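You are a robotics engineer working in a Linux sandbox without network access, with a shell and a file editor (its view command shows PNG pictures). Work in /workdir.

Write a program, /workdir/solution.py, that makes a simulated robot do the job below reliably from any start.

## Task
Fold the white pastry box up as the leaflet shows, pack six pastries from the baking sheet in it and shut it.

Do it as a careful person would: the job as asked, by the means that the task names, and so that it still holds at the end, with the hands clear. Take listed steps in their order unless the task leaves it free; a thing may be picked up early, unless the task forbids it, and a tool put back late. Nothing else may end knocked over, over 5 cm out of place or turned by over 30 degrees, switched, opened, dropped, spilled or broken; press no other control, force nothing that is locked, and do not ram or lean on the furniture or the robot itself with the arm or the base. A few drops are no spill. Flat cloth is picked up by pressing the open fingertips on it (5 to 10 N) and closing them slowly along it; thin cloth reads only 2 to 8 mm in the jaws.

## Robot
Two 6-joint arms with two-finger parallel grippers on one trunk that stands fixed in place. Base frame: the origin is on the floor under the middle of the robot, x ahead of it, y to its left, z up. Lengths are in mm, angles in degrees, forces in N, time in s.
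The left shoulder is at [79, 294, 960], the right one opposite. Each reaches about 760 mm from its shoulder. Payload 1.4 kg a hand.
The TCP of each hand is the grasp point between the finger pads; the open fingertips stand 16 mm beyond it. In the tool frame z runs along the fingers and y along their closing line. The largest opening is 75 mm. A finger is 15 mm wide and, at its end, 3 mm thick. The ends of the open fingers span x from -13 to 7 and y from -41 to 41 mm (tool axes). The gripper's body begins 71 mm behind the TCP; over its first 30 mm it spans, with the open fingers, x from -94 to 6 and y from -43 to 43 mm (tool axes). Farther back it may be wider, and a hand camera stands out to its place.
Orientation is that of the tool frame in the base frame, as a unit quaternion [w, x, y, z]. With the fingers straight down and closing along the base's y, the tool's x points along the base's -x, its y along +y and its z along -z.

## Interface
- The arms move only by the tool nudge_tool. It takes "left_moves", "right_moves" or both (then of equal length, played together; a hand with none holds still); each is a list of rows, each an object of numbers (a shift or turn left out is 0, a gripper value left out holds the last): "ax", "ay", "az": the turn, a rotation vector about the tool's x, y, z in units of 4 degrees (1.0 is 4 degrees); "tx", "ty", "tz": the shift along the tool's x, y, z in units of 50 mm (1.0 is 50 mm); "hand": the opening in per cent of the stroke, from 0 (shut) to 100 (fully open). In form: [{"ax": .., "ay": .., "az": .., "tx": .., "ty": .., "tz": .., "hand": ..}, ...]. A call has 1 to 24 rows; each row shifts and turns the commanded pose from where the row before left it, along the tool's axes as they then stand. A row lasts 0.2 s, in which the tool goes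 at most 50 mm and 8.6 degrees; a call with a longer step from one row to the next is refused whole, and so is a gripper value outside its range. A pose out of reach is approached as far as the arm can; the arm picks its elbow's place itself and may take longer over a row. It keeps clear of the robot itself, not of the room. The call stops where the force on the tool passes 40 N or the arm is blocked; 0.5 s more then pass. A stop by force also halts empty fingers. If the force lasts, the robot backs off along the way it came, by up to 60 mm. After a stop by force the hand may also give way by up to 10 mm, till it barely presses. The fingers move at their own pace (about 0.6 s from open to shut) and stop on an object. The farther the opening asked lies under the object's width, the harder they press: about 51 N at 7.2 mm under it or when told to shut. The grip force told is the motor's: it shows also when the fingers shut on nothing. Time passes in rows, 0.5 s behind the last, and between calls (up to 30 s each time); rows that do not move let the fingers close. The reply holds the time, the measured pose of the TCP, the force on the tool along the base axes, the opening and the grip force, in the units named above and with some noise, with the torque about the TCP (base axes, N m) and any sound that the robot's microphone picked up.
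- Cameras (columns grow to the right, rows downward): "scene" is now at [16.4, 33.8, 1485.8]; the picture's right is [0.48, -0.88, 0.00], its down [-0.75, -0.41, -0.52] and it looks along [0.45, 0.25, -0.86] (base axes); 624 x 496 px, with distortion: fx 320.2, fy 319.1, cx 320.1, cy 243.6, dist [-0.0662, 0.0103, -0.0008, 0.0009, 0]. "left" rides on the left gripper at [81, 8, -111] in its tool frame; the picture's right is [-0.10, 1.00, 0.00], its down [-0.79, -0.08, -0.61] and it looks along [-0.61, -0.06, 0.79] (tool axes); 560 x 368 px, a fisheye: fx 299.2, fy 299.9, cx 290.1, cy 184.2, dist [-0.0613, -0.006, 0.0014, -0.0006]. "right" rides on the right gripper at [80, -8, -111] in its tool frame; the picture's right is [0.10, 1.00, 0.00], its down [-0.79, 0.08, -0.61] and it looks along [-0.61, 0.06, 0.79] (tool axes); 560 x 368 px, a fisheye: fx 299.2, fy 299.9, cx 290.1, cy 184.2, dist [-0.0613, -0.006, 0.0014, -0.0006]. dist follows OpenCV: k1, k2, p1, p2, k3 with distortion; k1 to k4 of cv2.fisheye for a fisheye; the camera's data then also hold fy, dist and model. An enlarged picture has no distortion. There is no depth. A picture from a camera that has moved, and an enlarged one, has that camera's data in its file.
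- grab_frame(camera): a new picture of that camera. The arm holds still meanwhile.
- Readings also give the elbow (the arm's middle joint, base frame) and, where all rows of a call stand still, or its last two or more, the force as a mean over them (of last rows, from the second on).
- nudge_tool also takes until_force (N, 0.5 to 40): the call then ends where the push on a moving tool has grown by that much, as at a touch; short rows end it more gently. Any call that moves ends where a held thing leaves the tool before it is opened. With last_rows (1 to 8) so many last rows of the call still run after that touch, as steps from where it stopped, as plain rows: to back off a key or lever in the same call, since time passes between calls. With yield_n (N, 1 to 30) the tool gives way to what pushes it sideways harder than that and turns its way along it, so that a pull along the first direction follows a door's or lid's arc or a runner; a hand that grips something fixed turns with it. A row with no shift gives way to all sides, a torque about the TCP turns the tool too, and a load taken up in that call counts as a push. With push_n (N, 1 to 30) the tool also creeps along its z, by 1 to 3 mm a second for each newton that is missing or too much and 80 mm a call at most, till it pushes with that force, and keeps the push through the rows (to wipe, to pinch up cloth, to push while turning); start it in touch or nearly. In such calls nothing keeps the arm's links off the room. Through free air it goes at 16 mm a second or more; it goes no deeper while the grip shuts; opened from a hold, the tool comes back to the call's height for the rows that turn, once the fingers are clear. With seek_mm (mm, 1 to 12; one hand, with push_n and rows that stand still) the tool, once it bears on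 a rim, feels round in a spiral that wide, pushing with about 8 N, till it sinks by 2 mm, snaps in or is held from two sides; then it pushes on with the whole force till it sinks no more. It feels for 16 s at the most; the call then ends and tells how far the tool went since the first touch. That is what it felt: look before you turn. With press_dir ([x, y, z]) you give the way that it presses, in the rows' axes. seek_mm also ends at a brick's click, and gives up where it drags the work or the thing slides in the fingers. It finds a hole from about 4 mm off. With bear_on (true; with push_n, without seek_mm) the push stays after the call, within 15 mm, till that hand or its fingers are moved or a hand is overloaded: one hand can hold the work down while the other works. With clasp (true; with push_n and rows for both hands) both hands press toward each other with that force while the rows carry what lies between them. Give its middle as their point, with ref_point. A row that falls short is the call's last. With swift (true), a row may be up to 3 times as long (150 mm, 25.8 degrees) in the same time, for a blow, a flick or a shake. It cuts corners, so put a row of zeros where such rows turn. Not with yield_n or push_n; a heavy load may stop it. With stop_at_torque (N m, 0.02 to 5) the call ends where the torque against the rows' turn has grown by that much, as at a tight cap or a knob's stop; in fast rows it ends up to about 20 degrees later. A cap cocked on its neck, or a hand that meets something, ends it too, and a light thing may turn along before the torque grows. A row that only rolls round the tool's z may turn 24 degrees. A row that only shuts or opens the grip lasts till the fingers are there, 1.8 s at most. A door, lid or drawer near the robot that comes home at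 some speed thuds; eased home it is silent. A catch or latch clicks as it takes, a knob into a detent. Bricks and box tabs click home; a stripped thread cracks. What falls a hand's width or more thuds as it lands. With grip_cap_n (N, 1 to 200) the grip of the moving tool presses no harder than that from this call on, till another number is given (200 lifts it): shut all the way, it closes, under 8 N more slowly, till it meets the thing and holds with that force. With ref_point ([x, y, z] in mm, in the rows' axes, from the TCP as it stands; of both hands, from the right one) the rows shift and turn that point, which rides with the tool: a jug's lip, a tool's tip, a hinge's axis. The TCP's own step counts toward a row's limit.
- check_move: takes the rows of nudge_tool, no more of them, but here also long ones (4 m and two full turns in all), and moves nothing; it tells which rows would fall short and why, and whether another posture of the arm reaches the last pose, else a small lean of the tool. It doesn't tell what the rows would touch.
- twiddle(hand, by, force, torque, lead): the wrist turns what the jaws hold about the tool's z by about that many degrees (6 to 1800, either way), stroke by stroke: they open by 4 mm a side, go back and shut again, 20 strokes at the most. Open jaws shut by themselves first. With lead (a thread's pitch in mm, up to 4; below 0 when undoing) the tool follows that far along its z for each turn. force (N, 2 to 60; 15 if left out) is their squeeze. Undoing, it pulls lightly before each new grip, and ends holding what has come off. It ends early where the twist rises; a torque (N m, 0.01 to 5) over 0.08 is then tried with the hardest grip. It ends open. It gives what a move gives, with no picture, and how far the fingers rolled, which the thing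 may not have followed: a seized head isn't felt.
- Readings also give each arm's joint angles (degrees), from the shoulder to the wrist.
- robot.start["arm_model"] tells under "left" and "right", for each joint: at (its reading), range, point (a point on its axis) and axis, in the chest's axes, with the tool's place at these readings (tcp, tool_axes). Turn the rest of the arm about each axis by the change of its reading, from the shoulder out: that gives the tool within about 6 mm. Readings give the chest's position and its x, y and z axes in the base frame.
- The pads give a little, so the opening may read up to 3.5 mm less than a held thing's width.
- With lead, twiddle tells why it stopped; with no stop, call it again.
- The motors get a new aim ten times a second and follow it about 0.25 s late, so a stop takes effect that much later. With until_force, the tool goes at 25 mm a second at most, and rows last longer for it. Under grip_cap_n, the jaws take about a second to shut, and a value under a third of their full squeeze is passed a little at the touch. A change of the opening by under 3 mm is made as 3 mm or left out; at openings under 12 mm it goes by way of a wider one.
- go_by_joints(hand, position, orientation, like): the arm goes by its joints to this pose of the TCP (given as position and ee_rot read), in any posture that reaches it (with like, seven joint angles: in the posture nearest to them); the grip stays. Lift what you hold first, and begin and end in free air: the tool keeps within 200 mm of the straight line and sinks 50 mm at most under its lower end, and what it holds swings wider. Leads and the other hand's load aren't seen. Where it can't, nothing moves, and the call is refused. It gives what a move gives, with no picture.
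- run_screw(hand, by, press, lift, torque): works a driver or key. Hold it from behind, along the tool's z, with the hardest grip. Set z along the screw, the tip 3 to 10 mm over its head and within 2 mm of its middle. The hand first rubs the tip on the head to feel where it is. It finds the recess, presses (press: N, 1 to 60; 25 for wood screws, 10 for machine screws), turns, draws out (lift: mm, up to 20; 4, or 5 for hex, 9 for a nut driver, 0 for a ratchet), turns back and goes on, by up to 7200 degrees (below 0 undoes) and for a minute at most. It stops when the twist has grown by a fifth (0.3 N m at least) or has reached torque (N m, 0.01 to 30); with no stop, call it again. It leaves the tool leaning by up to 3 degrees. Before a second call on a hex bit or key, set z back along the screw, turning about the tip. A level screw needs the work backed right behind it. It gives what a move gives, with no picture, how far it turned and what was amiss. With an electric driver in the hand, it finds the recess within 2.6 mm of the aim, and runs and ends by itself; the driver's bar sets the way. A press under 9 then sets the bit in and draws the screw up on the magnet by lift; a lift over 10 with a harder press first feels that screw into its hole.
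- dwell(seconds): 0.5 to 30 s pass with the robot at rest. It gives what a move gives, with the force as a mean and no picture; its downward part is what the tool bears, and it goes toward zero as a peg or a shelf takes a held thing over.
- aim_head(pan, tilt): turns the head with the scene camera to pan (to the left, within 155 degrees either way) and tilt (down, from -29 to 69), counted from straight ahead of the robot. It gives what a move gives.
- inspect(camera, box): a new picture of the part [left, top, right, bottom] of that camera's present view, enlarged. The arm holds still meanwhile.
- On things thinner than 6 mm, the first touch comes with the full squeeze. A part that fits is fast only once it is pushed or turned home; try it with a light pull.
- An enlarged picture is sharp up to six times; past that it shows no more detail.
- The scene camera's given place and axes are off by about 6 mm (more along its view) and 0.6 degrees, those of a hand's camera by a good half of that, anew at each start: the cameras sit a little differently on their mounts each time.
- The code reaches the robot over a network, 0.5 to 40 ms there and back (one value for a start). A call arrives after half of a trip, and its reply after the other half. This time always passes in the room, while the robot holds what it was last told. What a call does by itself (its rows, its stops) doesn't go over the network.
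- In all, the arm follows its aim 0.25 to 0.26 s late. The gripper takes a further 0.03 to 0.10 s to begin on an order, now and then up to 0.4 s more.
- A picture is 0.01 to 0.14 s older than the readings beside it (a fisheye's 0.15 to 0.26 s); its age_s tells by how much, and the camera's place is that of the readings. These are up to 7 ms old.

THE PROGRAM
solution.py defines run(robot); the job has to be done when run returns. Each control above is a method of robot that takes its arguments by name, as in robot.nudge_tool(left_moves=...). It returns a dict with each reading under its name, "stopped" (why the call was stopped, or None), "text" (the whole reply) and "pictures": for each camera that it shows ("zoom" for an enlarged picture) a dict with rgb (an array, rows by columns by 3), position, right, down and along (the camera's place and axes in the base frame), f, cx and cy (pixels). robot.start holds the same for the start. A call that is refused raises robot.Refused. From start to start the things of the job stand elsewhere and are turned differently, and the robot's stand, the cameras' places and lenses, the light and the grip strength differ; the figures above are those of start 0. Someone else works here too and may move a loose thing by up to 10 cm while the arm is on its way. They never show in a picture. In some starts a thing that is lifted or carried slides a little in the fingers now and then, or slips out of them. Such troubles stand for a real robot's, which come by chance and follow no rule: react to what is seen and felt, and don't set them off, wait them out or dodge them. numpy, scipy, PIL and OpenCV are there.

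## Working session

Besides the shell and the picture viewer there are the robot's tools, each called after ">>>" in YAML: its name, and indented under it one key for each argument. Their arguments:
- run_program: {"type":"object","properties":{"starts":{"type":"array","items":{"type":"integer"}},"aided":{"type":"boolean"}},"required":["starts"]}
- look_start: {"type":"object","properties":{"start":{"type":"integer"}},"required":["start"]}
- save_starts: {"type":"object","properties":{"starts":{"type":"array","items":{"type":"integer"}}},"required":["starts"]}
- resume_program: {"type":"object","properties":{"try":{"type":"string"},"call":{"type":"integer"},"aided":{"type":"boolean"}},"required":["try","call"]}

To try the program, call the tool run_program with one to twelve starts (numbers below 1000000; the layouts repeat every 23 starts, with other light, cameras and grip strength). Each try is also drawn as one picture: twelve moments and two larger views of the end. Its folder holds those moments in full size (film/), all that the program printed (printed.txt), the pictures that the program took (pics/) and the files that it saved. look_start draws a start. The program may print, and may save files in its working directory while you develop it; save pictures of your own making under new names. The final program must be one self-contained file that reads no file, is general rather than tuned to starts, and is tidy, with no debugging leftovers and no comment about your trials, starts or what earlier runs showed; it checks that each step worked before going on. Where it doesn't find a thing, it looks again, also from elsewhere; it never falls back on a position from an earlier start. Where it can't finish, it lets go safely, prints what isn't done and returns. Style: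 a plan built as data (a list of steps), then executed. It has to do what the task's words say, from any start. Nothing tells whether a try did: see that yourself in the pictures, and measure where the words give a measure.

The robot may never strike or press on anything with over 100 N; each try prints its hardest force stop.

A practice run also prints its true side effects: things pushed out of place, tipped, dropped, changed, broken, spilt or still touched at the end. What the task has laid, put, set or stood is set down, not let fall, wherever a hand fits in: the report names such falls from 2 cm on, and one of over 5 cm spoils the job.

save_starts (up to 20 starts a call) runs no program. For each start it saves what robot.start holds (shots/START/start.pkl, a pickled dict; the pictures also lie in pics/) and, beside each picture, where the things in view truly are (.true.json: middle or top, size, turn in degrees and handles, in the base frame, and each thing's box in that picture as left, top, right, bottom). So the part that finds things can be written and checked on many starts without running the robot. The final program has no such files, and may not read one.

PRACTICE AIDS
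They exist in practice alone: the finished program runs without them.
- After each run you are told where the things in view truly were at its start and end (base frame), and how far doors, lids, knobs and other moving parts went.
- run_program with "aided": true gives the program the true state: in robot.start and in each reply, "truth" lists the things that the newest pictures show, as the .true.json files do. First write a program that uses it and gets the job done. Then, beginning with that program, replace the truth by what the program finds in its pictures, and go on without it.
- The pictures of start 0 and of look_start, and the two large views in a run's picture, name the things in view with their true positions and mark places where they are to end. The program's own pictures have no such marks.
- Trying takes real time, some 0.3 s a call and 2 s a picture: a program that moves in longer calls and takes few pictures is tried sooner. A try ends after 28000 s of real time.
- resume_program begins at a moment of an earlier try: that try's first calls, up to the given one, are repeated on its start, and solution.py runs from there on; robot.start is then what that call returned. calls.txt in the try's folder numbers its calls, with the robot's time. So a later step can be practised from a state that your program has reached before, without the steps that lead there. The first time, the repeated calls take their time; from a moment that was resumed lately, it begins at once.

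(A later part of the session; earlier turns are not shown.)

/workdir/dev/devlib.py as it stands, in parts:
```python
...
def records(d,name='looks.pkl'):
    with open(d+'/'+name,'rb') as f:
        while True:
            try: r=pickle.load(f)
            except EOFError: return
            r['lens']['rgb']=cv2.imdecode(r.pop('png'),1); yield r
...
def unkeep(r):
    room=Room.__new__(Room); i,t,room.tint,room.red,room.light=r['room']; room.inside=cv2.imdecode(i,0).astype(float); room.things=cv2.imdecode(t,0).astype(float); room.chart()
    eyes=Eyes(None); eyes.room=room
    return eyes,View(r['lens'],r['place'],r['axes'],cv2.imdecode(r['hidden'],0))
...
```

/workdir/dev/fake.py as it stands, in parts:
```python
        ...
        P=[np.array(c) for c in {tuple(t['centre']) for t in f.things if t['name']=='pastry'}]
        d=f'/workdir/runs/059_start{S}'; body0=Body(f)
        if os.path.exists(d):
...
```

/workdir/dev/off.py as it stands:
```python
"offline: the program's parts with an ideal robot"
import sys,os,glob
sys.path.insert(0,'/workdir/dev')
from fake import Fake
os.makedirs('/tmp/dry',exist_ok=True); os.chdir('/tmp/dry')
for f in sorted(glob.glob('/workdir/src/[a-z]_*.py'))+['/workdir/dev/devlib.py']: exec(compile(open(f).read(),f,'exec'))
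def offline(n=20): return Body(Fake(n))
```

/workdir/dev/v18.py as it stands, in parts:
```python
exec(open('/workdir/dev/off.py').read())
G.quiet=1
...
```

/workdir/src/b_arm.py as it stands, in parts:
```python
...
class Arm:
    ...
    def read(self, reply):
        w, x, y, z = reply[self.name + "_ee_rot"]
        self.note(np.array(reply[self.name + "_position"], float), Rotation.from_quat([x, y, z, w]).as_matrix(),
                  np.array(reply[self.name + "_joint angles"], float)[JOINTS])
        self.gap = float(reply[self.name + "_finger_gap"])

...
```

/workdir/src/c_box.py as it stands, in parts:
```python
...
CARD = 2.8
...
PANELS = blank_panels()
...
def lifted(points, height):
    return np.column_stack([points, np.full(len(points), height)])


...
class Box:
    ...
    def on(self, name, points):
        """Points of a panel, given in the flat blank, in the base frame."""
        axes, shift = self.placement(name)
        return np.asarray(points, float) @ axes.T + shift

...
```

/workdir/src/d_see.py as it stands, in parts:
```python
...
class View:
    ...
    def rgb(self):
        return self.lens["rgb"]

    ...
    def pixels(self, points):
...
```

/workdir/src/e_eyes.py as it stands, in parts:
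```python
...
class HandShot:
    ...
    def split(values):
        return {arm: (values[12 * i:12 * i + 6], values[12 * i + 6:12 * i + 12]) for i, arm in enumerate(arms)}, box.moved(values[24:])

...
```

View /tmp/m.png

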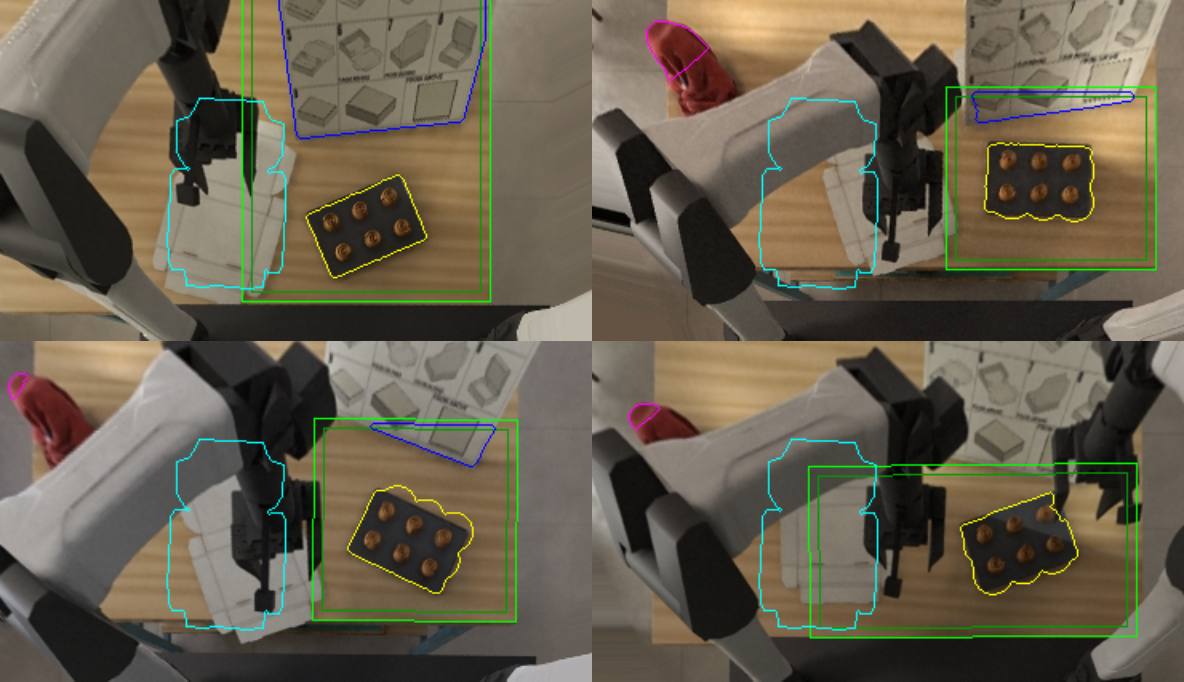

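>>> run_program:
  starts: [0,9,20,12]
  aided: true

```text
start 0: the program crashed; ended at 1388 s after 800 calls; force stops 0; side effects: bake box flap is still touched; picture: runs/061_start0/film.png
truly, at the start (base frame, mm): white pastry box middle [367.0, 307.0, 741.0], turned -106.0 degrees; pastry middle [379.0, -146.0, 753.0], turned 140.0 degrees; white pastry box inside top [369.0, 307.0, 743.0], turned -106.0 degrees; pastry middle [450.0, -115.0, 753.0], turned -2.0 degrees; pastry middle [420.0, -43.0, 753.0], turned 89.0 degrees; pastry middle [317.0, -2.0, 753.0], turned 67.0 degrees; pastry middle [389.0, 28.0, 753.0], turned -26.0 degrees; pastry middle [348.0, -74.0, 753.0], turned -33.0 degrees; white pastry box right side middle [334.0, 188.0, 741.0], turned to 0.0 degrees (shut 90.0, open 0.0); white pastry box right front ear middle [238.0, 215.0, 741.0], turned to -0.0 degrees (shut 90.0, open 0.0); white pastry box right back ear middle [428.0, 162.0, 741.0], turned to 0.0 degrees (shut 90.0, open 0.0); white pastry box front wall middle [272.0, 333.0, 741.0], turned to -0.0 degrees (shut 90.0, open 0.0); white pastry box back wall middle [462.0, 281.0, 741.0], turned to -0.0 degrees (shut 90.0, open 0.0); white pastry box wall top middle [249.0, 340.0, 741.0], turned to -0.0 degrees (shut 90.0, open 0.0); white pastry box inner wall middle [225.0, 347.0, 741.0], turned to 0.0 degrees (shut 90.0, open 0.0); white pastry box right lid wing middle [524.0, 146.0, 741.0], turned to 0.0 degrees (shut 90.0, open 0.0)
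truly, at the end (base frame, mm): white pastry box middle [423.0, 252.0, 741.0], turned 29.0 degrees; pastry middle [457.0, 312.0, 752.0], turned -19.0 degrees; white pastry box inside top [422.0, 254.0, 743.0], turned 29.0 degrees; pastry middle [409.0, 277.0, 752.0], turned 149.0 degrees; pastry middle [360.0, 251.0, 752.0], turned 125.0 degrees; pastry middle [493.0, 259.0, 752.0], turned 44.0 degrees; pastry middle [438.0, 225.0, 752.0], turned 1.0 degrees; pastry middle [388.0, 198.0, 752.0], turned -144.0 degrees; white pastry box lid flap middle [432.0, 237.0, 888.0], turned to 66.3 degrees (shut 90.0, open 0.0); white pastry box right lid wing middle [493.0, 326.0, 830.0], turned to 91.3 degrees (shut 90.0, open 0.0); white pastry box wall top middle [459.0, 188.0, 785.0], turned to 79.3 degrees (shut 90.0, open 0.0); white pastry box left front ear middle [394.0, 152.0, 764.0], turned to 89.5 degrees (shut 90.0, open 0.0); white pastry box lid middle [401.0, 291.0, 838.0], turned to 56.9 degrees (shut 90.0, open 0.0); white pastry box front wall middle [461.0, 186.0, 763.0], turned to 89.4 degrees (shut 90.0, open 0.0); white pastry box inner wall middle [458.0, 192.0, 765.0], turned to 99.6 degrees (shut 90.0, open 0.0); white pastry box left lid wing middle [327.0, 232.0, 830.0], turned to 101.2 degrees (shut 90.0, open 0.0)
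truly, parts that move: white pastry box right side turns from 90 (shut) to 0 (open) degrees: 0 at the start, 0 to 149.2 on the way, 88.7 at the end; white pastry box right front ear turns from 90 (shut) to 0 (open) degrees: -0 at the start, -32.4 to 150.3 on the way, 89.5 at the end; white pastry box right back ear turns from 90 (shut) to 0 (open) degrees: 0 at the start, -33 to 149.9 on the way, 89.2 at the end; white pastry box front wall turns from 90 (shut) to 0 (open) degrees: -0 at the start, -2.2 to 90.7 on the way, 89.4 at the end; white pastry box back wall turns from 90 (shut) to 0 (open) degrees: -0 at the start, -1 to 84.9 on the way, 45.1 at the end; white pastry box wall top turns from 90 (shut) to 0 (open) degrees: -0 at the start, -0.1 to 98.3 on the way, 79.3 at the end; white pastry box inner wall turns from 90 (shut) to 0 (open) degrees: 0 at the start, 0 to 109 on the way, 99.6 at the end; white pastry box right lid wing turns from 90 (shut) to 0 (open) degrees: 0 at the start, 0 to 156.9 on the way, 91.3 at the end
ts)
    ~~~~~~~~~~~^^^^^^^^^^^^^^^^^^^^^^^
  File "solution.py", line 1937, in shut
    self.tuck()
    ~~~~~~~~~^^
  File "solution.py", line 1836, in tuck
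    drift = self.body.guide(right, taking(option, lid - 4), np.zeros(3), np.array([back, Z]))
  File "solution.py", line 453, in guide
    self.insist(arm, aim.shifted(drift), pace=pace)
    ~~~~~~~~~~~^^^^^^^^^^^^^^^^^^^^^^^^^^^^^^^^^^^^
  File "solution.py", line 448, in insist
    self.persist({arm: [aim]}, **options)
    ~~~~~~~~~~~~^^^^^^^^^^^^^^^^^^^^^^^^^
  File "solution.py", line 444, in persist
    return self.move(paths, **options)
           ~~~~~~~~~^^^^^^^^^^^^^^^^^^
  File "solution.py", line 427, in move
    rows[arm] += arm.rows_to(aim, count)
                 ~~~~~~~~~~~^^^^^^^^^^^^
  File "solution.py", line 304, in rows_to
    raise OutOfReach(f"the {self.name} hand cannot reach {between.point.round()}")
<run_path>.OutOfReach: the right hand cannot reach [403. 182. 906.]

During handling of the above exception, another exception occurred:

Traceback (most recent call last):
  File "solution.py", line 2188, in run
    if not carry_out(job,step): log('NOT DONE',step.text); print('Not done:',step.text); break
           ~~~~~~~~~^^^^^^^^^^
  File "solution.py", line 2041, in carry_out
    job.let_go()
    ~~~~~~~~~~^^
  File "solution.py", line 1391, in let_go
    self.body.insist(arm, loose.back(45), pace=15)
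    ~~~~~~~~~~~~~~~~^^^^^^^^^^^^^^^^^^^^^^^^^^^^^^
  File "solution.py", line 448, in insist
    self.persist({arm: [aim]}, **options)
    ~~~~~~~~~~~~^^^^^^^^^^^^^^^^^^^^^^^^^
  File "solution.py", line 444, in persist
    return self.move(paths, **options)
           ~~~~~~~~~^^^^^^^^^^^^^^^^^^
  File "solution.py", line 435, in move
    self.play({arm: part + [{"hand": part[-1]["hand"]}] * rest for arm, part in rows.items()}, **options)
    ~~~~~~~~~^^^^^^^^^^^^^^^^^^^^^^^^^^^^^^^^^^^^^^^^^^^^^^^^^^^^^^^^^^^^^^^^^^^^^^^^^^^^^^^^^^^^^^^^^^^^
  File "solution.py", line 409, in play
    self.take(self.robot.nudge_tool(**moves, **options))
              ~~~~~~~~~~~~~~~~~~~~~^^^^^^^^^^^^^^^^^^^^
  File "solution.py", line 2093, in g
    if s.n>G.most: raise SystemError('too many calls')
                   ^^^^^^^^^^^^^^^^^^^^^^^^^^^^^^^^^^^
SystemError: too many calls

start 9: the program ran to its end; ended at 1118 s after 608 calls; force stops 1, the hardest at 40 N; side effects: none; picture: runs/061_start9/film.png
truly, at the start (base frame, mm): white pastry box middle [436.0, 98.0, 741.0], turned -72.0 degrees; pastry middle [448.0, -270.0, 753.0], turned -116.0 degrees; white pastry box inside top [437.0, 99.0, 743.0], turned -72.0 degrees; pastry middle [445.0, -348.0, 753.0], turned 129.0 degrees; pastry middle [526.0, -272.0, 753.0], turned 122.0 degrees; pastry middle [450.0, -192.0, 753.0], turned 153.0 degrees; pastry middle [528.0, -195.0, 753.0], turned -65.0 degrees; pastry middle [523.0, -350.0, 753.0], turned -138.0 degrees; white pastry box inner wall middle [295.0, 54.0, 741.0], turned to -0.0 degrees (shut 90.0, open 0.0); white pastry box wall top middle [318.0, 61.0, 741.0], turned to -0.0 degrees (shut 90.0, open 0.0); white pastry box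 front wall middle [342.0, 69.0, 741.0], turned to -0.0 degrees (shut 90.0, open 0.0); white pastry box right front ear middle [377.0, -49.0, 741.0], turned to -0.0 degrees (shut 90.0, open 0.0); white pastry box left front ear middle [303.0, 185.0, 741.0], turned to 0.0 degrees (shut 90.0, open 0.0); white pastry box right side middle [473.0, -19.0, 741.0], turned to 0.0 degrees (shut 90.0, open 0.0); white pastry box left side middle [399.0, 216.0, 741.0], turned to 0.0 degrees (shut 90.0, open 0.0); white pastry box back wall middle [529.0, 128.0, 741.0], turned to -0.0 degrees (shut 90.0, open 0.0)
truly, at the end (base frame, mm): white pastry box middle [439.0, 282.0, 741.0], turned -3.0 degrees; pastry middle [448.0, -270.0, 753.0], turned -116.0 degrees; white pastry box inside top [439.0, 284.0, 743.0], turned -3.0 degrees; pastry middle [445.0, -348.0, 753.0], turned 129.0 degrees; pastry middle [526.0, -272.0, 753.0], turned 122.0 degrees; pastry middle [450.0, -192.0, 753.0], turned 153.0 degrees; pastry middle [528.0, -195.0, 753.0], turned -65.0 degrees; pastry middle [523.0, -350.0, 753.0], turned -138.0 degrees; white pastry box left lid wing middle [352.0, 453.0, 818.0], turned to 93.4 degrees (shut 90.0, open 0.0); white pastry box lid flap middle [452.0, 514.0, 861.0], turned to 56.1 degrees (shut 90.0, open 0.0); white pastry box lid middle [449.0, 455.0, 803.0], turned to 4.4 degrees (shut 90.0, open 0.0); white pastry box left back ear middle [367.0, 360.0, 762.0], turned to 88.7 degrees (shut 90.0, open 0.0); white pastry box back wall middle [444.0, 377.0, 752.0], turned to 29.8 degrees (shut 90.0, open 0.0); white pastry box right lid wing middle [545.0, 443.0, 818.0], turned to 90.7 degrees (shut 90.0, open 0.0); white pastry box left side middle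 [338.0, 287.0, 763.0], turned to 91.8 degrees (shut 90.0, open 0.0); white pastry box right back ear middle [521.0, 351.0, 763.0], turned to 88.5 degrees (shut 90.0, open 0.0)
truly, parts that move: white pastry box inner wall turns from 90 (shut) to 0 (open) degrees: -0 at the start, -0 to 108 on the way, 98.4 at the end; white pastry box wall top turns from 90 (shut) to 0 (open) degrees: -0 at the start, -0.2 to 98.1 on the way, 80.5 at the end; white pastry box front wall turns from 90 (shut) to 0 (open) degrees: -0 at the start, -0.9 to 90.9 on the way, 89.4 at the end; white pastry box right front ear turns from 90 (shut) to 0 (open) degrees: -0 at the start, -29.6 to 150.6 on the way, 89.5 at the end; white pastry box left front ear turns from 90 (shut) to 0 (open) degrees: 0 at the start, -30.3 to 150.4 on the way, 89.6 at the end; white pastry box right side turns from 90 (shut) to 0 (open) degrees: 0 at the start, 0 to 148.5 on the way, 88.9 at the end; white pastry box left side turns from 90 (shut) to 0 (open) degrees: 0 at the start, 0 to 148.7 on the way, 91.8 at the end; white pastry box back wall turns from 90 (shut) to 0 (open) degrees: -0 at the start, -1 to 70.9 on the way, 29.8 at the end
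prise the right side up: a move was stopped in row 4 (left hand): the force on the tool passed its limit at 40 N (the readings are from after the stop); the commanded pose is now the measured one
Not done: stand the back wall up

start 20: the program ran to its end; ended at 825 s after 461 calls; force stops 0; side effects: none; picture: runs/061_start20/film.png
truly, at the start (base frame, mm): white pastry box middle [400.0, 192.0, 741.0], turned -70.0 degrees; pastry middle [473.0, -276.0, 753.0], turned -50.0 degrees; white pastry box inside top [402.0, 192.0, 743.0], turned -70.0 degrees; pastry middle [435.0, -173.0, 753.0], turned -81.0 degrees; pastry middle [539.0, -135.0, 753.0], turned -74.0 degrees; pastry middle [468.0, -102.0, 753.0], turned 19.0 degrees; pastry middle [402.0, -243.0, 753.0], turned 92.0 degrees; pastry middle [506.0, -205.0, 753.0], turned 41.0 degrees; white pastry box inner wall middle [261.0, 142.0, 741.0], turned to -0.0 degrees (shut 90.0, open 0.0); white pastry box wall top middle [284.0, 150.0, 741.0], turned to -0.0 degrees (shut 90.0, open 0.0); white pastry box front wall middle [307.0, 159.0, 741.0], turned to -0.0 degrees (shut 90.0, open 0.0); white pastry box right front ear middle [347.0, 42.0, 741.0], turned to 0.0 degrees (shut 90.0, open 0.0); white pastry box right side middle [441.0, 76.0, 741.0], turned to 0.0 degrees (shut 90.0, open 0.0); white pastry box left front ear middle [264.0, 274.0, 741.0], turned to -0.0 degrees (shut 90.0, open 0.0); white pastry box left side middle [359.0, 308.0, 741.0], turned to 0.0 degrees (shut 90.0, open 0.0); white pastry box back wall middle [493.0, 225.0, 741.0], turned to -0.0 degrees (shut 90.0, open 0.0)
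truly, at the end (base frame, mm): white pastry box middle [460.0, 352.0, 741.0], turned 15.0 degrees; pastry middle [473.0, -276.0, 753.0], turned -50.0 degrees; white pastry box inside top [460.0, 354.0, 743.0], turned 15.0 degrees; pastry middle [435.0, -173.0, 753.0], turned -81.0 degrees; pastry middle [539.0, -135.0, 753.0], turned -74.0 degrees; pastry middle [468.0, -102.0, 753.0], turned 19.0 degrees; pastry middle [402.0, -243.0, 753.0], turned 92.0 degrees; pastry middle [506.0, -205.0, 753.0], turned 41.0 degrees; white pastry box left lid wing middle [302.0, 506.0, 774.0], turned to 0.2 degrees (shut 90.0, open 0.0); white pastry box lid flap middle [393.0, 604.0, 809.0], turned to 55.4 degrees (shut 90.0, open 0.0); white pastry box lid middle [412.0, 532.0, 773.0], turned to -0.8 degrees (shut 90.0, open 0.0); white pastry box left back ear middle [366.0, 403.0, 764.0], turned to 89.7 degrees (shut 90.0, open 0.0); white pastry box back wall middle [435.0, 446.0, 748.0], turned to 16.7 degrees (shut 90.0, open 0.0); white pastry box left side middle [361.0, 325.0, 763.0], turned to 87.0 degrees (shut 90.0, open 0.0); white pastry box right lid wing middle [521.0, 564.0, 774.0], turned to 1.1 degrees (shut 90.0, open 0.0); white pastry box right back ear middle [517.0, 442.0, 764.0], turned to 91.6 degrees (shut 90.0, open 0.0)
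truly, parts that move: white pastry box inner wall turns from 90 (shut) to 0 (open) degrees: -0 at the start, -0.3 to 5.4 on the way, 1.3 at the end; white pastry box wall top turns from 90 (shut) to 0 (open) degrees: -0 at the start, -0.7 to 5.6 on the way, 1.2 at the end; white pastry box front wall turns from 90 (shut) to 0 (open) degrees: -0 at the start, -3.1 to 90.6 on the way, 50.7 at the end; white pastry box right front ear turns from 90 (shut) to 0 (open) degrees: 0 at the start, -22.4 to 151 on the way, 89.9 at the end; white pastry box right side turns from 90 (shut) to 0 (open) degrees: 0 at the start, 0 to 145.8 on the way, 87 at the end; white pastry box left front ear turns from 90 (shut) to 0 (open) degrees: -0 at the start, -23 to 154.5 on the way, 89.6 at the end; white pastry box left side turns from 90 (shut) to 0 (open) degrees: 0 at the start, 0 to 146.2 on the way, 87 at the end; white pastry box back wall turns from 90 (shut) to 0 (open) degrees: -0 at the start, -1 to 47.5 on the way, 16.7 at the end
prise a side up: a move was stopped in row 8 (left hand): the held thing left the tool; the commanded pose is now the measured one
fold the lid's right wing in: there is no place for the box at which the hands can do this
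fold the lid's right wing in: there is no place for the box at which the hands can do this
fold the lid's right wing in: there is no place for the box at which the hands can do this
fold the lid's right wing in: there is no place for the box at which the hands can do this
fold the lid's right wing in: there is no place for the box at which the hands can do this
Not done: fold the lid's right wing in

start 12: the program ran to its end; ended at 350 s after 202 calls; force stops 0; side effects: none; picture: runs/061_start12/film.png
truly, at the start (base frame, mm): white pastry box middle [441.0, 244.0, 741.0], turned -89.0 degrees; pastry middle [465.0, -193.0, 753.0], turned 143.0 degrees; white pastry box inside top [442.0, 244.0, 743.0], turned -89.0 degrees; pastry middle [365.0, -145.0, 753.0], turned 174.0 degrees; pastry middle [491.0, -267.0, 753.0], turned -117.0 degrees; pastry middle [417.0, -293.0, 753.0], turned 150.0 degrees; pastry middle [439.0, -120.0, 753.0], turned -44.0 degrees; pastry middle [391.0, -219.0, 753.0], turned -95.0 degrees; baking sheet middle [428.0, -206.0, 744.0], turned -71.0 degrees; white pastry box right front ear middle [343.0, 119.0, 741.0], turned to -0.0 degrees (shut 90.0, open 0.0); white pastry box right side middle [443.0, 121.0, 741.0], turned to 0.0 degrees (shut 90.0, open 0.0); white pastry box inner wall middle [293.0, 241.0, 741.0], turned to 0.0 degrees (shut 90.0, open 0.0); white pastry box wall top middle [318.0, 242.0, 741.0], turned to -0.0 degrees (shut 90.0, open 0.0); white pastry box front wall middle [342.0, 242.0, 741.0], turned to -0.0 degrees (shut 90.0, open 0.0); white pastry box right back ear middle [540.0, 123.0, 741.0], turned to 0.0 degrees (shut 90.0, open 0.0); leaflet middle [705.0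, -185.0, 873.0], turned -101.0 degrees
truly, at the end (base frame, mm): white pastry box middle [402.0, 247.0, 742.0], turned -3.0 degrees; pastry middle [465.0, -193.0, 753.0], turned 143.0 degrees; white pastry box inside top [402.0, 249.0, 743.0], turned -3.0 degrees; pastry middle [365.0, -145.0, 753.0], turned 174.0 degrees; pastry middle [491.0, -267.0, 753.0], turned -117.0 degrees; pastry middle [417.0, -293.0, 753.0], turned 150.0 degrees; pastry middle [439.0, -120.0, 753.0], turned -44.0 degrees; pastry middle [391.0, -219.0, 753.0], turned -95.0 degrees; white pastry box left lid wing middle [301.0, 448.0, 742.0], turned to 0.1 degrees (shut 90.0, open 0.0); white pastry box lid flap middle [419.0, 527.0, 742.0], turned to 0.0 degrees (shut 90.0, open 0.0); white pastry box left back ear middle [299.0, 351.0, 763.0], turned to -16.0 degrees (shut 90.0, open 0.0); white pastry box lid middle [414.0, 438.0, 741.0], turned to 0.2 degrees (shut 90.0, open 0.0); white pastry box back wall middle [408.0, 345.0, 742.0], turned to -0.0 degrees (shut 90.0, open 0.0); white pastry box left side middle [300.0, 254.0, 764.0], turned to 88.2 degrees (shut 90.0, open 0.0); white pastry box right lid wing middle [527.0, 434.0, 742.0], turned to 0.2 degrees (shut 90.0, open 0.0); white pastry box right back ear middle [484.0, 316.0, 763.0], turned to 90.2 degrees (shut 90.0, open 0.0)
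truly, parts that move: white pastry box right front ear turns from 90 (shut) to 0 (open) degrees: -0 at the start, -35.3 to 0.2 on the way, -16.3 at the end; white pastry box right side turns from 90 (shut) to 0 (open) degrees: 0 at the start, 0 to 149.9 on the way, 89 at the end; white pastry box inner wall turns from 90 (shut) to 0 (open) degrees: 0 at the start, 0 to 1 on the way, 0.5 at the end; white pastry box wall top turns from 90 (shut) to 0 (open) degrees: -0 at the start, -0 to 0.5 on the way, 0.4 at the end; white pastry box front wall turns from 90 (shut) to 0 (open) degrees: -0 at the start, -1.2 to 0.3 on the way, -1.1 at the end; white pastry box right back ear turns from 90 (shut) to 0 (open) degrees: 0 at the start, -35.9 to 151.3 on the way, 90.2 at the end; white pastry box left front ear turns from 90 (shut) to 0 (open) degrees: -0 at the start, -33.9 to -0 on the way, -15.6 at the end; white pastry box left side turns from 90 (shut) to 0 (open) degrees: 0 at the start, 0 to 149.6 on the way, 88.2 at the end
fold the right front ear in: there is no place for the box at which the hands can do this
fold the right front ear in: there is no place for the box at which the hands can do this
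fold the right front ear in: there is no place for the box at which the hands can do this
fold the right front ear in: there is no place for the box at which the hands can do this
fold the right front ear in: there is no place for the box at which the hands can do this
Not done: fold the right front ear in
```

```bash
cd /workdir; tail -qn1 runs/061_*/log.txt; W=150 dev/lg 061_0 1 16 | grep -v "^ pinch 2\.\|here margin\|^ take\|^ gain\|^ bent\|^ hold"
```

```text
end 340s real 527s
end 811s real 1138s
end 1118s real 1695s
== 1 prise a side up (call 48)
 lever ((25.0), -1) 0.0 gap 48.1 exp 51.6 [-3.3 -0.5 0.9]
[61 93s] q302/313 [ 363.3 309.3 -105.6] rs=12 | err [-0.4 -0.2 -0.2] 
 lever ((25.0), -1) 11.7 gap 63.0 exp 68.0 [-2.3 0.2 0.7]
[74 113s] q306/313 [ 365.5 313.1 -105.9] rs=34 | err [-0.3 0.1 -0.1] 
== 2 prise the left side up (call 74)
 pose [400. 290. -92.] margin 12.0 of 1
[87 134s] q313/329 [401.4 303.6 -92.3] rs=45 | err [-0.4 0.2 -0.2] 
 lever ((-25.0), 1) 0.0 gap 53.8 exp 51.6 [-0.2 0.4 1.1]
[100 153s] q296/301 [401.9 302.7 -92.2] ls=15 | err [-0.4 -0. -0.4] 
 lever ((-25.0), 1) 15.3 gap 66.1 exp 68.0 [-3.6 0.5 1.2]
[113 172s] q297/302 [402. 302.1 -92.2] ls=45 | err [-0.4 -0.1 -0.2] 
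== 3 prise the right side up (call 113)
== 4 fold the left side up (call 113)
[128 202s] q276/282 [402.3 301.1 -92.5] ls=78 lfe=1 lbe=2 | err [-0.3 -0.1 -0.3] 
[143 233s] q307/319 [403.6 299.1 -92.5] ls=88 lfe=-15 lbe=-14 | err [-0.5 -0.1 -0.5] 
== 5 fold the right side up (call 143)
[158 268s] q398/450 [405. 300.4 -92. ] rs=88 rfe=-15 rbe=-15 | err [-0.4 -0. -0.1] 
== 6 fold the right back ear in (call 158)
 pose [380. 280. 5.] margin 12.0 of 3
[171 290s] q375/424 [377.9 281.8 4.6] rs=88 | err [ 0.2 -0.5 -0.4] 
[193 342s] q366/423 [377.6 281.8 4.7] rs=88 rbe=88 | err [ 0.6 -0.7 -0.2] 
== 7 fold the right front ear in (call 193)
 pose [425. 295. -11.] margin 11.2 of 11
[206 364s] q396/448 [422.3 290.9 -11. ] ls=89 | err [ 0.1 -0.9 -0.1] 
[230 419s] q419/472 [422.2 291.2 -11. ] rs=89 rfe=91 | err [ 0.6 -1.1 -0.3] 
== 8 fold the left back ear in (call 230)
[252 467s] q424/472 [421.7 291.1 -10.8] ls=89 lbe=90 | err [-0.1 -1. -0.4] 
== 9 fold the left front ear in (call 252)
 pose [410. 295. -19.] margin 7.9 of 19
[265 494s] q399/464 [407.6 294.8 -19.1] ls=89 | err [-0.3 -0.8 -0.4] 
[288 549s] q406/456 [406.6 294.7 -18.9] ls=89 lfe=90 | err [ 0.3 -0.8 -0.2] 
== 10 fold the front wall up (call 288)
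 pose [390. 300. 0.] margin 9.5 of 3
[301 571s] q421/455 [389. 300.7 -0.2] ls=88 | err [ 0.4 -0.7 -0.4] 
 tip (38, 'left side')
[316 609s] q408/458 [388.6 301.1 -0.6] ls=88 fw=51 | err [ 0.5 -0.4 -0.3] 
== 11 roll the inner wall in till its tabs click (call 316)
 pose [420. 265. 15.] margin 12.0 of 1
[329 627s] q394/455 [418.4 266.3 14.6] rs=88 | err [ 0.4 -0.1 -0. ] 
 roll (-40, -25, 1)
 persist stopped in row 2 (right hand): the arm was blocked (hand on something outside); the commanded pose is now the measured one
 persist stopped in row 6 (right hand): the arm was blocked (hand on something outside); the commanded pose is now the measured one
 persist stopped in row 6 (right hand): the arm was blocked (hand on something outside); the commanded pose is now the measured one
 persist stopped in row 6 (right hand): the held thing left the tool; the commanded pose is now the measured one
 persist stopped in row 7 (right hand): the held thing left the tool; the commanded pose is now the measured one
 squeezed 19.2 fw=88 wt=83 iw=82 tilt 3
 persist stopped in row 8 (right hand): the arm was blocked; the commanded pose is now the measured one
 persist stopped in row 8 (right hand): the arm was blocked; the commanded pose is now the measured one
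 persist stopped in row 8 (right hand): the arm was blocked; the commanded pose is now the measured one
 pressed 25 9.5 [0. 0. 0.] fw=90 wt=74 iw=106
 persist stopped in row 8 (right hand): the arm was blocked; the commanded pose is now the measured one
 persist stopped in row 8 (right hand): the arm was blocked; the commanded pose is now the measured one
 persist stopped in row 8 (right hand): the arm was blocked; the commanded pose is now the measured one
 pressed 14 9.7 [0. 0. 0.] fw=90 wt=77 iw=102
 persist stopped in row 8 (right hand): the arm was blocked; the commanded pose is now the measured one
 persist stopped in row 8 (right hand): the arm was blocked; the commanded pose is now the measured one
 persist stopped in row 8 (right hand): the arm was blocked; the commanded pose is now the measured one
 pressed 10 9.8 [0. 0. 0.] fw=90 wt=78 iw=101
ASTRAY right [ 0. -2. 2. -2.2 1.1 0.6]
ASTRAY left [ 3.4 2. 5.3 -5.7 8.2 0.6]
[383 706s] q386/523 [413.3 261.5 14.7] fw=92 wt=90 iw=100 | err [ 0.2 -0.7 -0.2] 
== 12 raise the back wall and the lid (call 383)
 pose [420. 270. -7.] margin 12.0 of 1
[397 727s] q350/511 [421.3 267.9 -6.5] ls=88 | err [ 0.5 -0.4 -0.5] 
 tip (34, 'left side')
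[412 750s] q346/512 [422.4 268.9 -6.3] ls=88 bw=17 | err [ 0.6 -0.5 -0.3] 
== 13 fold the lid's flap in (call 412)
 pose [460. 245. 15.] margin 12.0 of 1
[425 769s] q375/480 [464. 244.2 15. ] rs=90 fw=89 | err [ 0. -0.3 -0.2] 
[439 800s] q338/437 [463.5 243.4 15.4] bw=16 lf=59 | err [ 0.5 -1. 0.1] 
== 14 fold the lid's right wing in (call 439)
 pose [350. 350. -90.] margin 12.0 of 2
[453 823s] q362/502 [348.9 354.5 -89.8] rs=88 | err [-0.2 -0.1 -0.2] wt+10
[468 859s] q429/582 [347.6 357.2 -89.6] bw=15 rlw=92 | err [-0.4 0.1 -0.5] lfe-3 wt+10
== 15 fold the lid's left wing in (call 468)
 pose [380. 250. -90.] margin 12.0 of 1
[481 876s] q431/587 [382. 252.7 -89.5] ls=88 | err [-1.2 0. -0.3] lfe-4 wt+11
[495 911s] q427/590 [383. 252.9 -89.2] bw=15 llw=92 | err [-1.3 -0.2 -0.2] lfe-4 wt+11
== 16 stand the back wall up (call 495)
 pose [420. 270. -7.] margin 11.5 of 1
[508 930s] q413/594 [420.2 271.6 -6.6] ls=88 | err [ 0.3 -1.5 -0.2] 
 tip (38, 'left side')
[523 964s] q407/592 [423.7 272.6 -6.3] ls=88 bw=31 | err [-0.1 -1.8 -0.3] l-5 bw+4
 tip (38, 'left side')
[538 1000s] q412/593 [426.4 274.4 -5.9] ls=88 bw=35 | err [ 0.1 -1.8 -0.2] l-7 bw+6 WRONG rbe=88 bw=30 rlw=91 ls=88 lbe=88 l=7 lf=58 llw=94
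 tip (38, 'left side')
[555 1035s] q268/477 WRONG rbe=88 bw=29 rlw=91 ls=88 lbe=88 l=6 lf=58 llw=94
 tip (34, 'left side')
[570 1074s] q379/603 [430.1 252.9 -4.7] ls=88 bw=38 | err [ 0.2 -1.2 -0.2] llw-8 WRONG rbe=88 bw=39 rlw=91 ls=88 lbe=88 l=6 lf=58 llw=101
```

```bash
cd /workdir; W=150 dev/lg 061_0 17 | grep -v "^ pinch 2\.\|here margin\|^ take" | head -120
```

```text
== 17 pack six pastries (call 570)
 pastry left 15 0 -65 8.7 [385.2 31.5 753.5] [58. 36. 12.3]
 hand sees [ 1.5 -2.4] ('true', array([ 0.3, -2.2, -0.5]))
 at [386.7 29.1 753.5] [5.3 2.6 3. ] [-5.2 -2.4 -3.1]
 grip 48.8 0.0
 set 36.6 [ 0.4 -1.7 -1.3] [-0.2 -0.1 -0.6]
[589 1101s] q418/603 [430.2 252.8 -4.7] | err [ 0.3 -1.3 -0.2] 
 pastry left 15 0 0 8.7 [311.6 1.9 753.5] [-0. 36. 12.3]
 hand sees [ 1.3 -4. ] ('true', array([ 2. , -2.8, -0.5]))
 at [312.9 -2.1 753.5] [5.9 4. 1.5] [-5.9 -3.5 -1.5]
 grip 47.6 0.0
 set 36.0 [-0.9 -1.1 -0.1] [ 0.1 -0.3 -1.2]
[608 1126s] q421/603 [430.3 252.7 -4.7] | err [ 0.3 -1.4 -0.2] 
 pastry left 15 0 -40 8.7 [413.3 -39.3 753.5] [-58. 36. 12.3]
 hand sees [ 1.1 -3.6] ('true', array([ 3.4, -2.4, -0.5]))
 at [414.4 -42.9 753.5] [6.9 3.4 3.7] [-6.4 -3.1 -3.7]
 grip 50.2 0.0
 set 35.5 [-1. -0.2 3.8] [ 0.9 -0.4 -5.2]
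[627 1152s] q417/602 [430.3 252.7 -4.7] | err [ 0.4 -1.5 -0.2] 
 pastry left 15 0 0 8.7 [344.3 -70.4 753.5] [ 58. -24. 12.3]
 hand sees [ 1.3 -4.7] ('true', array([ 0.5, -2.4, -0.5]))
 at [345.6 -75.1 753.5] [8.8 1.2 5.6] [-8.4 -1.2 -5.4]
 grip 50.2 0.1
 set 35.8 [1.9 0.6 0.3] [ 0. -0.3 -0.9]
[647 1177s] q415/603 [430.4 252.8 -4.7] | err [ 0.4 -1.4 -0.2] 
 pastry left 24 0 -40 8.7 [ 445.6 -110.9 753.5] [ 0. -24. 12.3]
FAILED pack six pastries the pastry is no longer there
[656 1192s] q409/603 [430.3 252.7 -4.7] | err [ 0.4 -1.5 -0.2] 
 pastry left 15 0 -65 8.7 [426.5 -51.1 753.5] [ 0. -24. 12.3]
 hand sees [ 1.9 -2.5] ('true', array([ 1.2, -1.5, -0.5]))
 at [428.4 -53.6 753.5] [7.6 1. 4.6] [-7.2 -1. -4.5]
 grip 49.0 0.0
 set 36.8 [-1.7 -3.1 -2.1] [-0.4 -0.2 -0.1]
[676 1218s] q413/603 [430.3 252.7 -4.7] | err [ 0.4 -1.5 -0.2] 
 pastry left 24 0 0 8.7 [ 371.1 -142. 753.5] [-58. -24. 12.3]
 hand sees [ 2.6 -5.4] ('true', array([ 4.9, -2.7, -0.5]))
 at [ 373.7 -147.5 753.5] [8.4 1.7 5.7] [-8. -1.7 -5.5]
 grip 40.0 5.2
 set 36.0 [-0.3 1.5 -0.1] [-0.6 -0.3 0.1]
[696 1246s] q408/602 [430.3 252.7 -4.8] | err [ 0.4 -1.5 -0.2] 
== 18 shut the lid (call 696)
 pose [425. 240. 27.] margin 8.5 of 1
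 glance (53, 306) None true [-16.4 -65.5 -16.9 31.6 6.7]
FAILED shut the lid the box has been moved
[705 1263s] q399/596 [413.3 185.7 -21.6] bw=33 | err [-0.9 -1.4 -0.2] 
 pose [425. 240. 27.] margin 8.5 of 1
[719 1287s] q352/510 [429.9 239.1 26.8] ls=87 | err [ 0.2 -1.1 -0.2] 
 raised [44. 7.2 28. ] [-0.3 -1.6 2.9] bw?=33 l=10 lf=61
 raised [60. 10. 28.] [0.3 1.6 3.6] bw?=33 l=14 lf=60
 raised [76. 11. 28.] [0.2 1.7 4.2] bw?=33 l=17 lf=62
 raised [88. 14. 32.] [-0. 3.3 4.7] bw?=33 l=22 lf=62
 raised [90. 28. 38.] [0.5 2.8 6.2] bw?=33 l=29 lf=62
 raised [90. 43. 44.] [1.3 2.5 5.6] bw?=33 l=45 lf=62
 raised [90. 57. 46.] [1.6 3. 4.6] bw?=33 l=60 lf=62
 tuck (-40, -50) 50 18.0
 glance (164, 315) [-1. 2.5 -0.1 90.7 59.9] true [-0.7 2.3 0.2 33. 59.8]
FAILED shut the lid the right hand cannot reach [403. 181. 901.]
[752 1324s] q40/130 WRONG rs=89 rbe=89 bw=48 rlw=91 lbe=88 l=31 lf=59 llw=101
 pose [425. 240. 27.] margin 8.5 of 1
 glance (27, 151) None true [-24.8 -35.7 4.6 45.9 31.3]
FAILED shut the lid the box has been moved
[761 1337s] q297/410 [344.1 402.7 78.2] rfe=79 lfe=79 wt=116 bw=45 rlw=114 | err [ 0.6 0.1 -0.3] rlw+22 wt+37 WRONG rs=89 rbe=89 bw=46 wt=79 rlw=91 l=
 pose [425. 240. 27.] margin 8.5 of 1
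[774 1360s] q400/590 [427.3 242.8 28. ] ls=88 | err [-0.5 0.3 -0.3] 
 raised [60. 32.1 28. ] [1.6 3.6 2.8] bw?=45 l=44 lf=64
 raised [76. 32.1 28. ] [1.4 5.6 0.5] bw?=45 l=49 lf=65
 raised [88. 32.1 32. ] [ 2.4 6.7 -1.4] bw?=45 l=50 lf=64
 raised [90. 32.1 38. ] [ 3.5 9.1 -2.2] bw?=45 l=50 lf=63
 raised [90. 43. 44.] [ 1.8 8.5 -2.4] bw?=45 l=56 lf=63
 raised [90. 57. 46.] [ 2. 8.2 -1.1] bw?=45 l=64 lf=64
 tuck (-40, -50) 50 17.8
 glance (153, 361) None true [-2.2 3.9 0.2 45.1 63.8]
FAILED shut the lid the right hand cannot reach [403. 182. 906.]
Traceback (most recent call last):
 File "solution.py", line 2037, in carry_out
 job.attempt(step)
 ~~~~~~~~~~~^^^^^^
 File "solution.py", line 1981, in attempt
 step.action(self, *step.arguments)
 ~~~~~~~~~~~^^^^^^^^^^^^^^^^^^^^^^^
 File "solution.py", line 1937, in shut
 self.tuck()
 ~~~~~~~~~^^
 File "solution.py", line 1836, in tuck
 drift = self.body.guide(right, taking(option, lid - 4), np.zeros(3), np.array([back, Z]))
 File "solution.py", line 453, in guide
 self.insist(arm, aim.shifted(drift), pace=pace)
 ~~~~~~~~~~~^^^^^^^^^^^^^^^^^^^^^^^^^^^^^^^^^^^^
 File "solution.py", line 448, in insist
 self.persist({arm: [aim]}, **options)
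 ~~~~~~~~~~~~^^^^^^^^^^^^^^^^^^^^^^^^^
 File "solution.py", line 444, in persist
 return self.move(paths, **options)
 ~~~~~~~~~^^^^^^^^^^^^^^^^^^
 File "solution.py", line 427, in move
 rows[arm] += arm.rows_to(aim, count)
 ~~~~~~~~~~~^^^^^^^^^^^^
 File "solution.py", line 304, in rows_to
 raise OutOfReach(f"the {self.name} hand cannot reach {between.point.round()}")
<run_path>.OutOfReach: the right hand cannot reach [403. 182. 906.]

During handling of the above exception, another exception occurred:

Traceback (most recent call last):
 File "solution.py", line 2188, in run
 if not carry_out(job,step): log('NOT DONE',step.text); print('Not done:',step.text); break
 ~~~~~~~~~^^^^^^^^^^
 File "solution.py", line 2041, in carry_out
 job.let_go()
 ~~~~~~~~~~^^
 File "solution.py", line 1391, in let_go
 self.body.insist(arm, loose.back(45), pace=15)
 ~~~~~~~~~~~~~~~~^^^^^^^^^^^^^^^^^^^^^^^^^^^^^^
 File "solution.py", line 448, in insist
 self.persist({arm: [aim]}, **options)
 ~~~~~~~~~~~~^^^^^^^^^^^^^^^^^^^^^^^^^
 File "solution.py", line 444, in persist
 return self.move(paths, **options)
 ~~~~~~~~~^^^^^^^^^^^^^^^^^^
 File "solution.py", line 435, in move
```

```bash
cd /workdir; for s in 9 20; do echo "#### $s";  W=150 dev/lg 061_$s 11 11 | grep -v "^ pinch 2\.\|here margin\|^ take" | sed 's/; the commanded.*//'; done; echo; W=150 dev/lg 061_0 11 11 | grep "gain"; W=150 dev/lg 061_9 16 | grep -v "^ pinch 2\.\|here margin\|^ take"
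```

```text
#### 9
== 11 roll the inner wall in till its tabs click (call 338)
 pose [420. 250. 15.] margin 12.0 of 1
[351 662s] q376/426 [421.2 251. 15.1] rs=88 | err [ 0.2 -0.7 0.2] 
 roll (-30, -55, 1)
 hold (12, -70, -90, (30, 35)) [ 0.6 1.6 -0.5] F [ -0.2 -0. -17.6]
 gain 1.0 miss [ 0.5 2.8 -0.4] F [0. 0.8 0.7] gap 62.4 62 fw=79 wt=3 iw=2
 gain 0.8 miss [ 0.6 -1.3 -0.7] F [-0.1 2.5 -0.7] gap 62.4 62 fw=91 wt=7 iw=5
 gain 0.8 miss [ 0.5 -5.4 2.2] F [ 0.9 4.8 -3.9] gap 62.0 62 fw=91 wt=14 iw=11
 gain 1.0 miss [ 0.6 -1.4 2.5] F [ 0.7 4.2 -6. ] gap 62.4 62 fw=91 wt=38 iw=12
 gain 1.1 miss [ 1.3 2.2 -3.3] F [-1.1 0.1 -6.3] gap 62.7 62 fw=91 wt=73 iw=12
 gain 1.0 miss [ 0.1 -1.4 -6.2] F [-0.8 -1.1 -7.8] gap 63.0 62 fw=89 wt=98 iw=16
 gain 0.9 miss [ -3.9 -2.9 -16.7] F [-1.5 -2. -6.1] gap 44.6 42.3 fw=89 wt=98 iw=52
 gain 0.9 miss [ -6.8 0.1 -16.2] F [-1.2 -1.9 -5.3] gap 28.7 28.7 fw=89 wt=97 iw=59
 gain 0.9 miss [ -5.2 2.3 -12.8] F [-0. -1.7 -2. ] gap 23.8 21.3 fw=88 wt=97 iw=61
 gain 0.9 miss [-7.3 9.5 -8.9] F [ 0.8 -2.4 1. ] gap 22.8 9.7 fw=88 wt=95 iw=64
 squeezed 8.6 fw=90 wt=72 iw=108
 pressed 25 8.9 [-3.1 2.8 0.7] fw=90 wt=73 iw=108
 pressed 14 9.2 [-1.9 3.6 1.1] fw=90 wt=80 iw=100
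SOUND ['heard: click, click']
 pressed 10 9.2 [-2.3 3.6 -2.7] fw=90 wt=81 iw=100
[395 709s] q358/457 [420.7 250.8 15. ] fw=92 wt=90 iw=100 | err [ 0.4 -0.7 0.3] 
#### 20
== 11 roll the inner wall in till its tabs click (call 339)
 pose [420. 250. 15.] margin 12.0 of 1
[352 664s] q362/424 [422.6 253.8 14.6] rs=87 | err [ 0.9 -0.1 -0. ] 
 roll (-30, -55, 1)
 hold (12, -70, -90, (30, 35)) [ 0.8 -4.7 -1.7] F [ -0.6 1. -16.8]
 gain 1.0 miss [ 0. 10.5 7.6] F [ 0.1 0.6 -0.1] gap 61.9 62 fw=45 wt=0 iw=0
 gain 0.7 miss [-3.5 11. 5.1] F [-0.2 0.8 -0.3] gap 62.1 62 fw=59 wt=1 iw=0
 gain 0.6 miss [-4.3 5.9 10.3] F [ 1.7 4.1 -4.1] gap 62.1 62 fw=61 wt=1 iw=0
 gain 0.9 miss [-26. -1. -30.5] F [-0.8 -0.5 1.9] gap 61.9 62 fw=52 wt=1 iw=1
 gain 0.6 miss [-24.3 -11.1 -29. ] F [ 0.6 0.5 -0.8] gap 61.9 62 fw=52 wt=1 iw=1
 gain 0.6 miss [-24.5 -11.8 -17. ] F [ 2.1 2.3 -6.2] gap 61.8 62 fw=52 wt=1 iw=1
 gain 0.6 miss [-22.7 -20.1 -15.6] F [ 2.5 3.8 -9.3] gap 42.2 42.3 fw=55 wt=1 iw=1
 gain 0.6 miss [-25.2 -17.7 -9.8] F [ 3.2 3.5 -9.9] gap 31.2 28.7 fw=60 wt=5 iw=5
 gain 0.6 miss [-23.5 -14. -4.9] F [ 3.5 2.6 -6.8] gap 19.9 21.3 fw=71 wt=6 iw=5
 gain 0.6 miss [-21.3 -5.2 -0.4] F [ 3.8 1.5 -4. ] gap 8.9 9.7 fw=89 wt=1 iw=0
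 squeezed 5.5 fw=90 wt=-0 iw=-0
 pressed 25 5.5 [-4.3 5.2 2.1] fw=90 wt=-1 iw=-0
 pressed 14 5.9 [-5.1 4. 0.9] fw=90 wt=-1 iw=-0
 pressed 10 5.9 [-5.1 4. 0.9] fw=90 wt=-1 iw=-0
[396 714s] q298/452 [423.4 253.1 15.4] ls=83 fw=95 wt=72 iw=99 | err [ 0.8 -0.3 0.1] 

 gain 1.0 miss [3.1 3.6 8.2] F [ 0.3 1.5 -0.9] gap 62.3 62 fw=80 wt=3 iw=2
 gain 0.9 miss [2.5 2.5 7.4] F [ 0.3 3.1 -2. ] gap 62.2 62 fw=91 wt=8 iw=7
 gain 1.0 miss [2.6 1.3 8.1] F [ 0.8 4.7 -4.5] gap 62.2 62 fw=91 wt=17 iw=13
 gain 1.1 miss [1.7 4. 5.8] F [-0.6 2.7 -6. ] gap 62.4 62 fw=91 wt=39 iw=13
 gain 1.1 miss [2.5 4.4 2.7] F [-1.8 -0.5 -7. ] gap 62.8 62 fw=91 wt=61 iw=13
 gain 1.0 miss [-5.5 -2.8 -7.9] F [-0.8 -0.9 -9. ] gap 62.9 62 fw=90 wt=98 iw=15
 gain 0.9 miss [0. 0. 0.] F [0. 0. 0.] gap 42.2 42.3 fw=86 wt=90 iw=42
 gain 0.9 miss [-11. -11.1 -18. ] F [ 0. 0.7 -9.1] gap 28.9 28.7 fw=88 wt=94 iw=58
 gain 0.9 miss [-13. -11.1 -17.8] F [ 0.5 0.1 -3.9] gap 23.9 21.3 fw=88 wt=96 iw=63
 gain 0.9 miss [-12.3 -2.1 -10.6] F [ 1.1 -0.8 -0.4] gap 23.6 9.7 fw=88 wt=95 iw=64 tilt 3
== 16 stand the back wall up (call 518)
 pose [420. 270. -7.] margin 10.8 of 1
[531 942s] q412/601 [423.2 267.7 -6.3] ls=89 | err [ 0.8 -1.7 0.1] 
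 tip (38, 'left side')
[546 975s] q416/583 [426.6 267.9 -5.7] ls=91 bw=27 | err [ 0.1 -1.5 0.1] 
 tip (38, 'left side')
[561 1011s] q411/581 [427.6 268. -5.4] ls=91 bw=27 | err [ 0.1 -1.4 0.3] 
 tip (38, 'left side')
[578 1046s] q396/582 [429.4 273.8 -5.1] ls=92 rfe=82 fw=113 bw=27 | err [-0.7 -1.5 0.3] 
 tip (38, 'left side')
[593 1083s] q394/582 [431.5 275.5 -4.2] ls=93 bw=32 | err [-1. -1.3 0.2] l-3 bw+3
 tip (38, 'left side')
[608 1118s] q400/579 [434.8 277. -3.4] ls=93 bw=34 | err [-0.9 -1.2 0.1] l-4 bw+4
NOT DONE stand the back wall up
end 1118s real 1695s
```

```bash
cd /workdir; W=150 dev/lg 061_20 9 10 | grep -v "here margin"; W=150 dev/lg 061_9 1 3 | grep -v "here margin"; cat > dev/sp.py <<'E'
"sp.py RUN_START first last [kinds] : montage of the kept pictures, with the fitted/prior model"
exec(open('/workdir/dev/off.py').read())
run,a,b=sys.argv[1],int(sys.argv[2]),int(sys.argv[3]); kinds=(sys.argv[4] if len(sys.argv)>4 else 'find,glance,spy,hand').split(',')
def draw(view,box,im,c=(0,255,0)):
    for n,p in PANELS.items(): cv2.polylines(im,[(view.pixels(box.on(n,lifted(p.outline,CARD/2)))*8).round().astype(np.int32)],True,c,1,cv2.LINE_AA,3)
T=[]
for r in records('/workdir/runs/'+run.replace('_','_start')):
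    if a<=r['n']<=b and r['kind'] in kinds:
        eyes,view=unkeep(r); im=view.rgb.copy()
        if r.get('got') and not os.environ.get('PLAIN'): draw(view,r['got'],im)
        im=cv2.resize(im,(500,400),interpolation=cv2.INTER_AREA); cv2.putText(im,f"{r['n']} {r['kind']}",(4,16),0,.55,(255,255,0),2); T.append(im)
T=T[:12]; k=3 if len(T)>4 else 2; T+=[T[0]*0]*(-len(T)%k)
cv2.imwrite('/tmp/m.png',np.vstack([np.hstack(T[i:i+k]) for i in range(0,len(T),k)])[...,::-1])
E
python3 dev/sp.py 061_20 352 374; grep -n "stopped" runs/061_start9/calls.txt | cut -c1-200 | head -5; head -3 runs/061_start9/calls.txt | cut -c1-200
```

```text
== 9 fold the left front ear in (call 288)
 hold (50, 70, 90, (0, -155)) [-0.7 6.3 3.3] F [ 1.2 0.1 -8.7]
 pinch 2.3 [ 1. -0.5 -1.3] [ 0.1 -0.3 0.6]
 bent 155.4 [0.3 0.2 0.2] [ 0.9 0. -0.8]
ASTRAY right [-0. -1.3 3.4 -1.7 0.2 -0.2]
[311 586s] q425/464 [410.8 248.2 -6.3] ls=87 lfe=92 | err [ 0.9 -0.5 -0.1] 
== 10 fold the front wall up (call 311)
 pose [420. 300. 0.] margin 8.2 of 1
 take ('left side', 43.1, 1, 0, 0=14.0), 89)
 pinch 2.3 [ 6.8 -3.7 2.9] [ 0.4 0.7 -3.7]
[324 608s] q426/463 [427.9 296.7 -1. ] ls=87 | err [ 1. -0.7 0.1] 
 tip (38, 'left side')
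 pinch 2.1 [ 3.5 -4.4 1.3] [0.1 1. 0.8]
[339 646s] q415/464 [434.3 295.6 -1.2] ls=87 fw=51 | err [ 0.8 -0.5 0. ] 
== 1 prise a side up (call 47)
 pose [425. 265. -72.7] margin 12.0 of 1
 dragged [ 5. -5.7 0.3] [-0.5 5.1 -9.4]
[58 92s] q304/321 [425.9 229.2 -79.6] | err [-0.3 -0.6 0.1] 
 lever ((-25.0), 1) 0.0 gap 51.5 exp 51.6 [-2.6 0.5 -1.1]
[71 110s] q311/329 [426.3 228.7 -79.6] ls=14 | err [-0.4 -0.1 0.3] 
 lever ((-25.0), 1) 14.2 gap 67.7 exp 68.0 [-0.2 0.6 -1.2]
[84 129s] q308/325 [428.2 223.8 -79.3] ls=36 | err [ 0.1 -0.1 0.4] 
== 2 prise the left side up (call 84)
== 3 prise the right side up (call 84)
 pose [400. 290. -92.] margin 12.0 of 1
 take ('left side', 43.1, -1, 0, 0=14.0), 35)
 pinch 2.3 [-0.6 -2.4 -1.4] [-0.9 0.9 1.2]
[97 148s] q267/268 [404.6 272.6 -90.8] ls=47 | err [-0.4 0.2 0.2] 
 lever ((25.0), -1) 0.0 gap 50.2 exp 51.6 [-0.6 -0.1 0. ]
[110 168s] q255/258 [405.2 274.8 -91. ] rs=12 | err [-0.5 -0.2 0.2] 
 lever ((25.0), -1) 11.6 gap 66.3 exp 68.0 [-2.2 1.2 -0.4]
FAILED prise the right side up a move was stopped in row 4 (left hand): the force on the tool passed its limit at 40 N (the readings are from after th
[122 185s] q256/259 [406.3 280.7 -91.6] rs=13 | err [-0.6 -0. 0.4] 
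 lever ((25.0), -1) 12.8 gap 65.3 exp 68.0 [ 0.4 1.6 -0.2]
[135 206s] q248/249 [407. 284.1 -91.8] rs=37 | err [-0.8 0.2 0.3] 
1 5.0 s nudge_tool
2 6.4 s aim_head
3 6.4 s grab_frame
```

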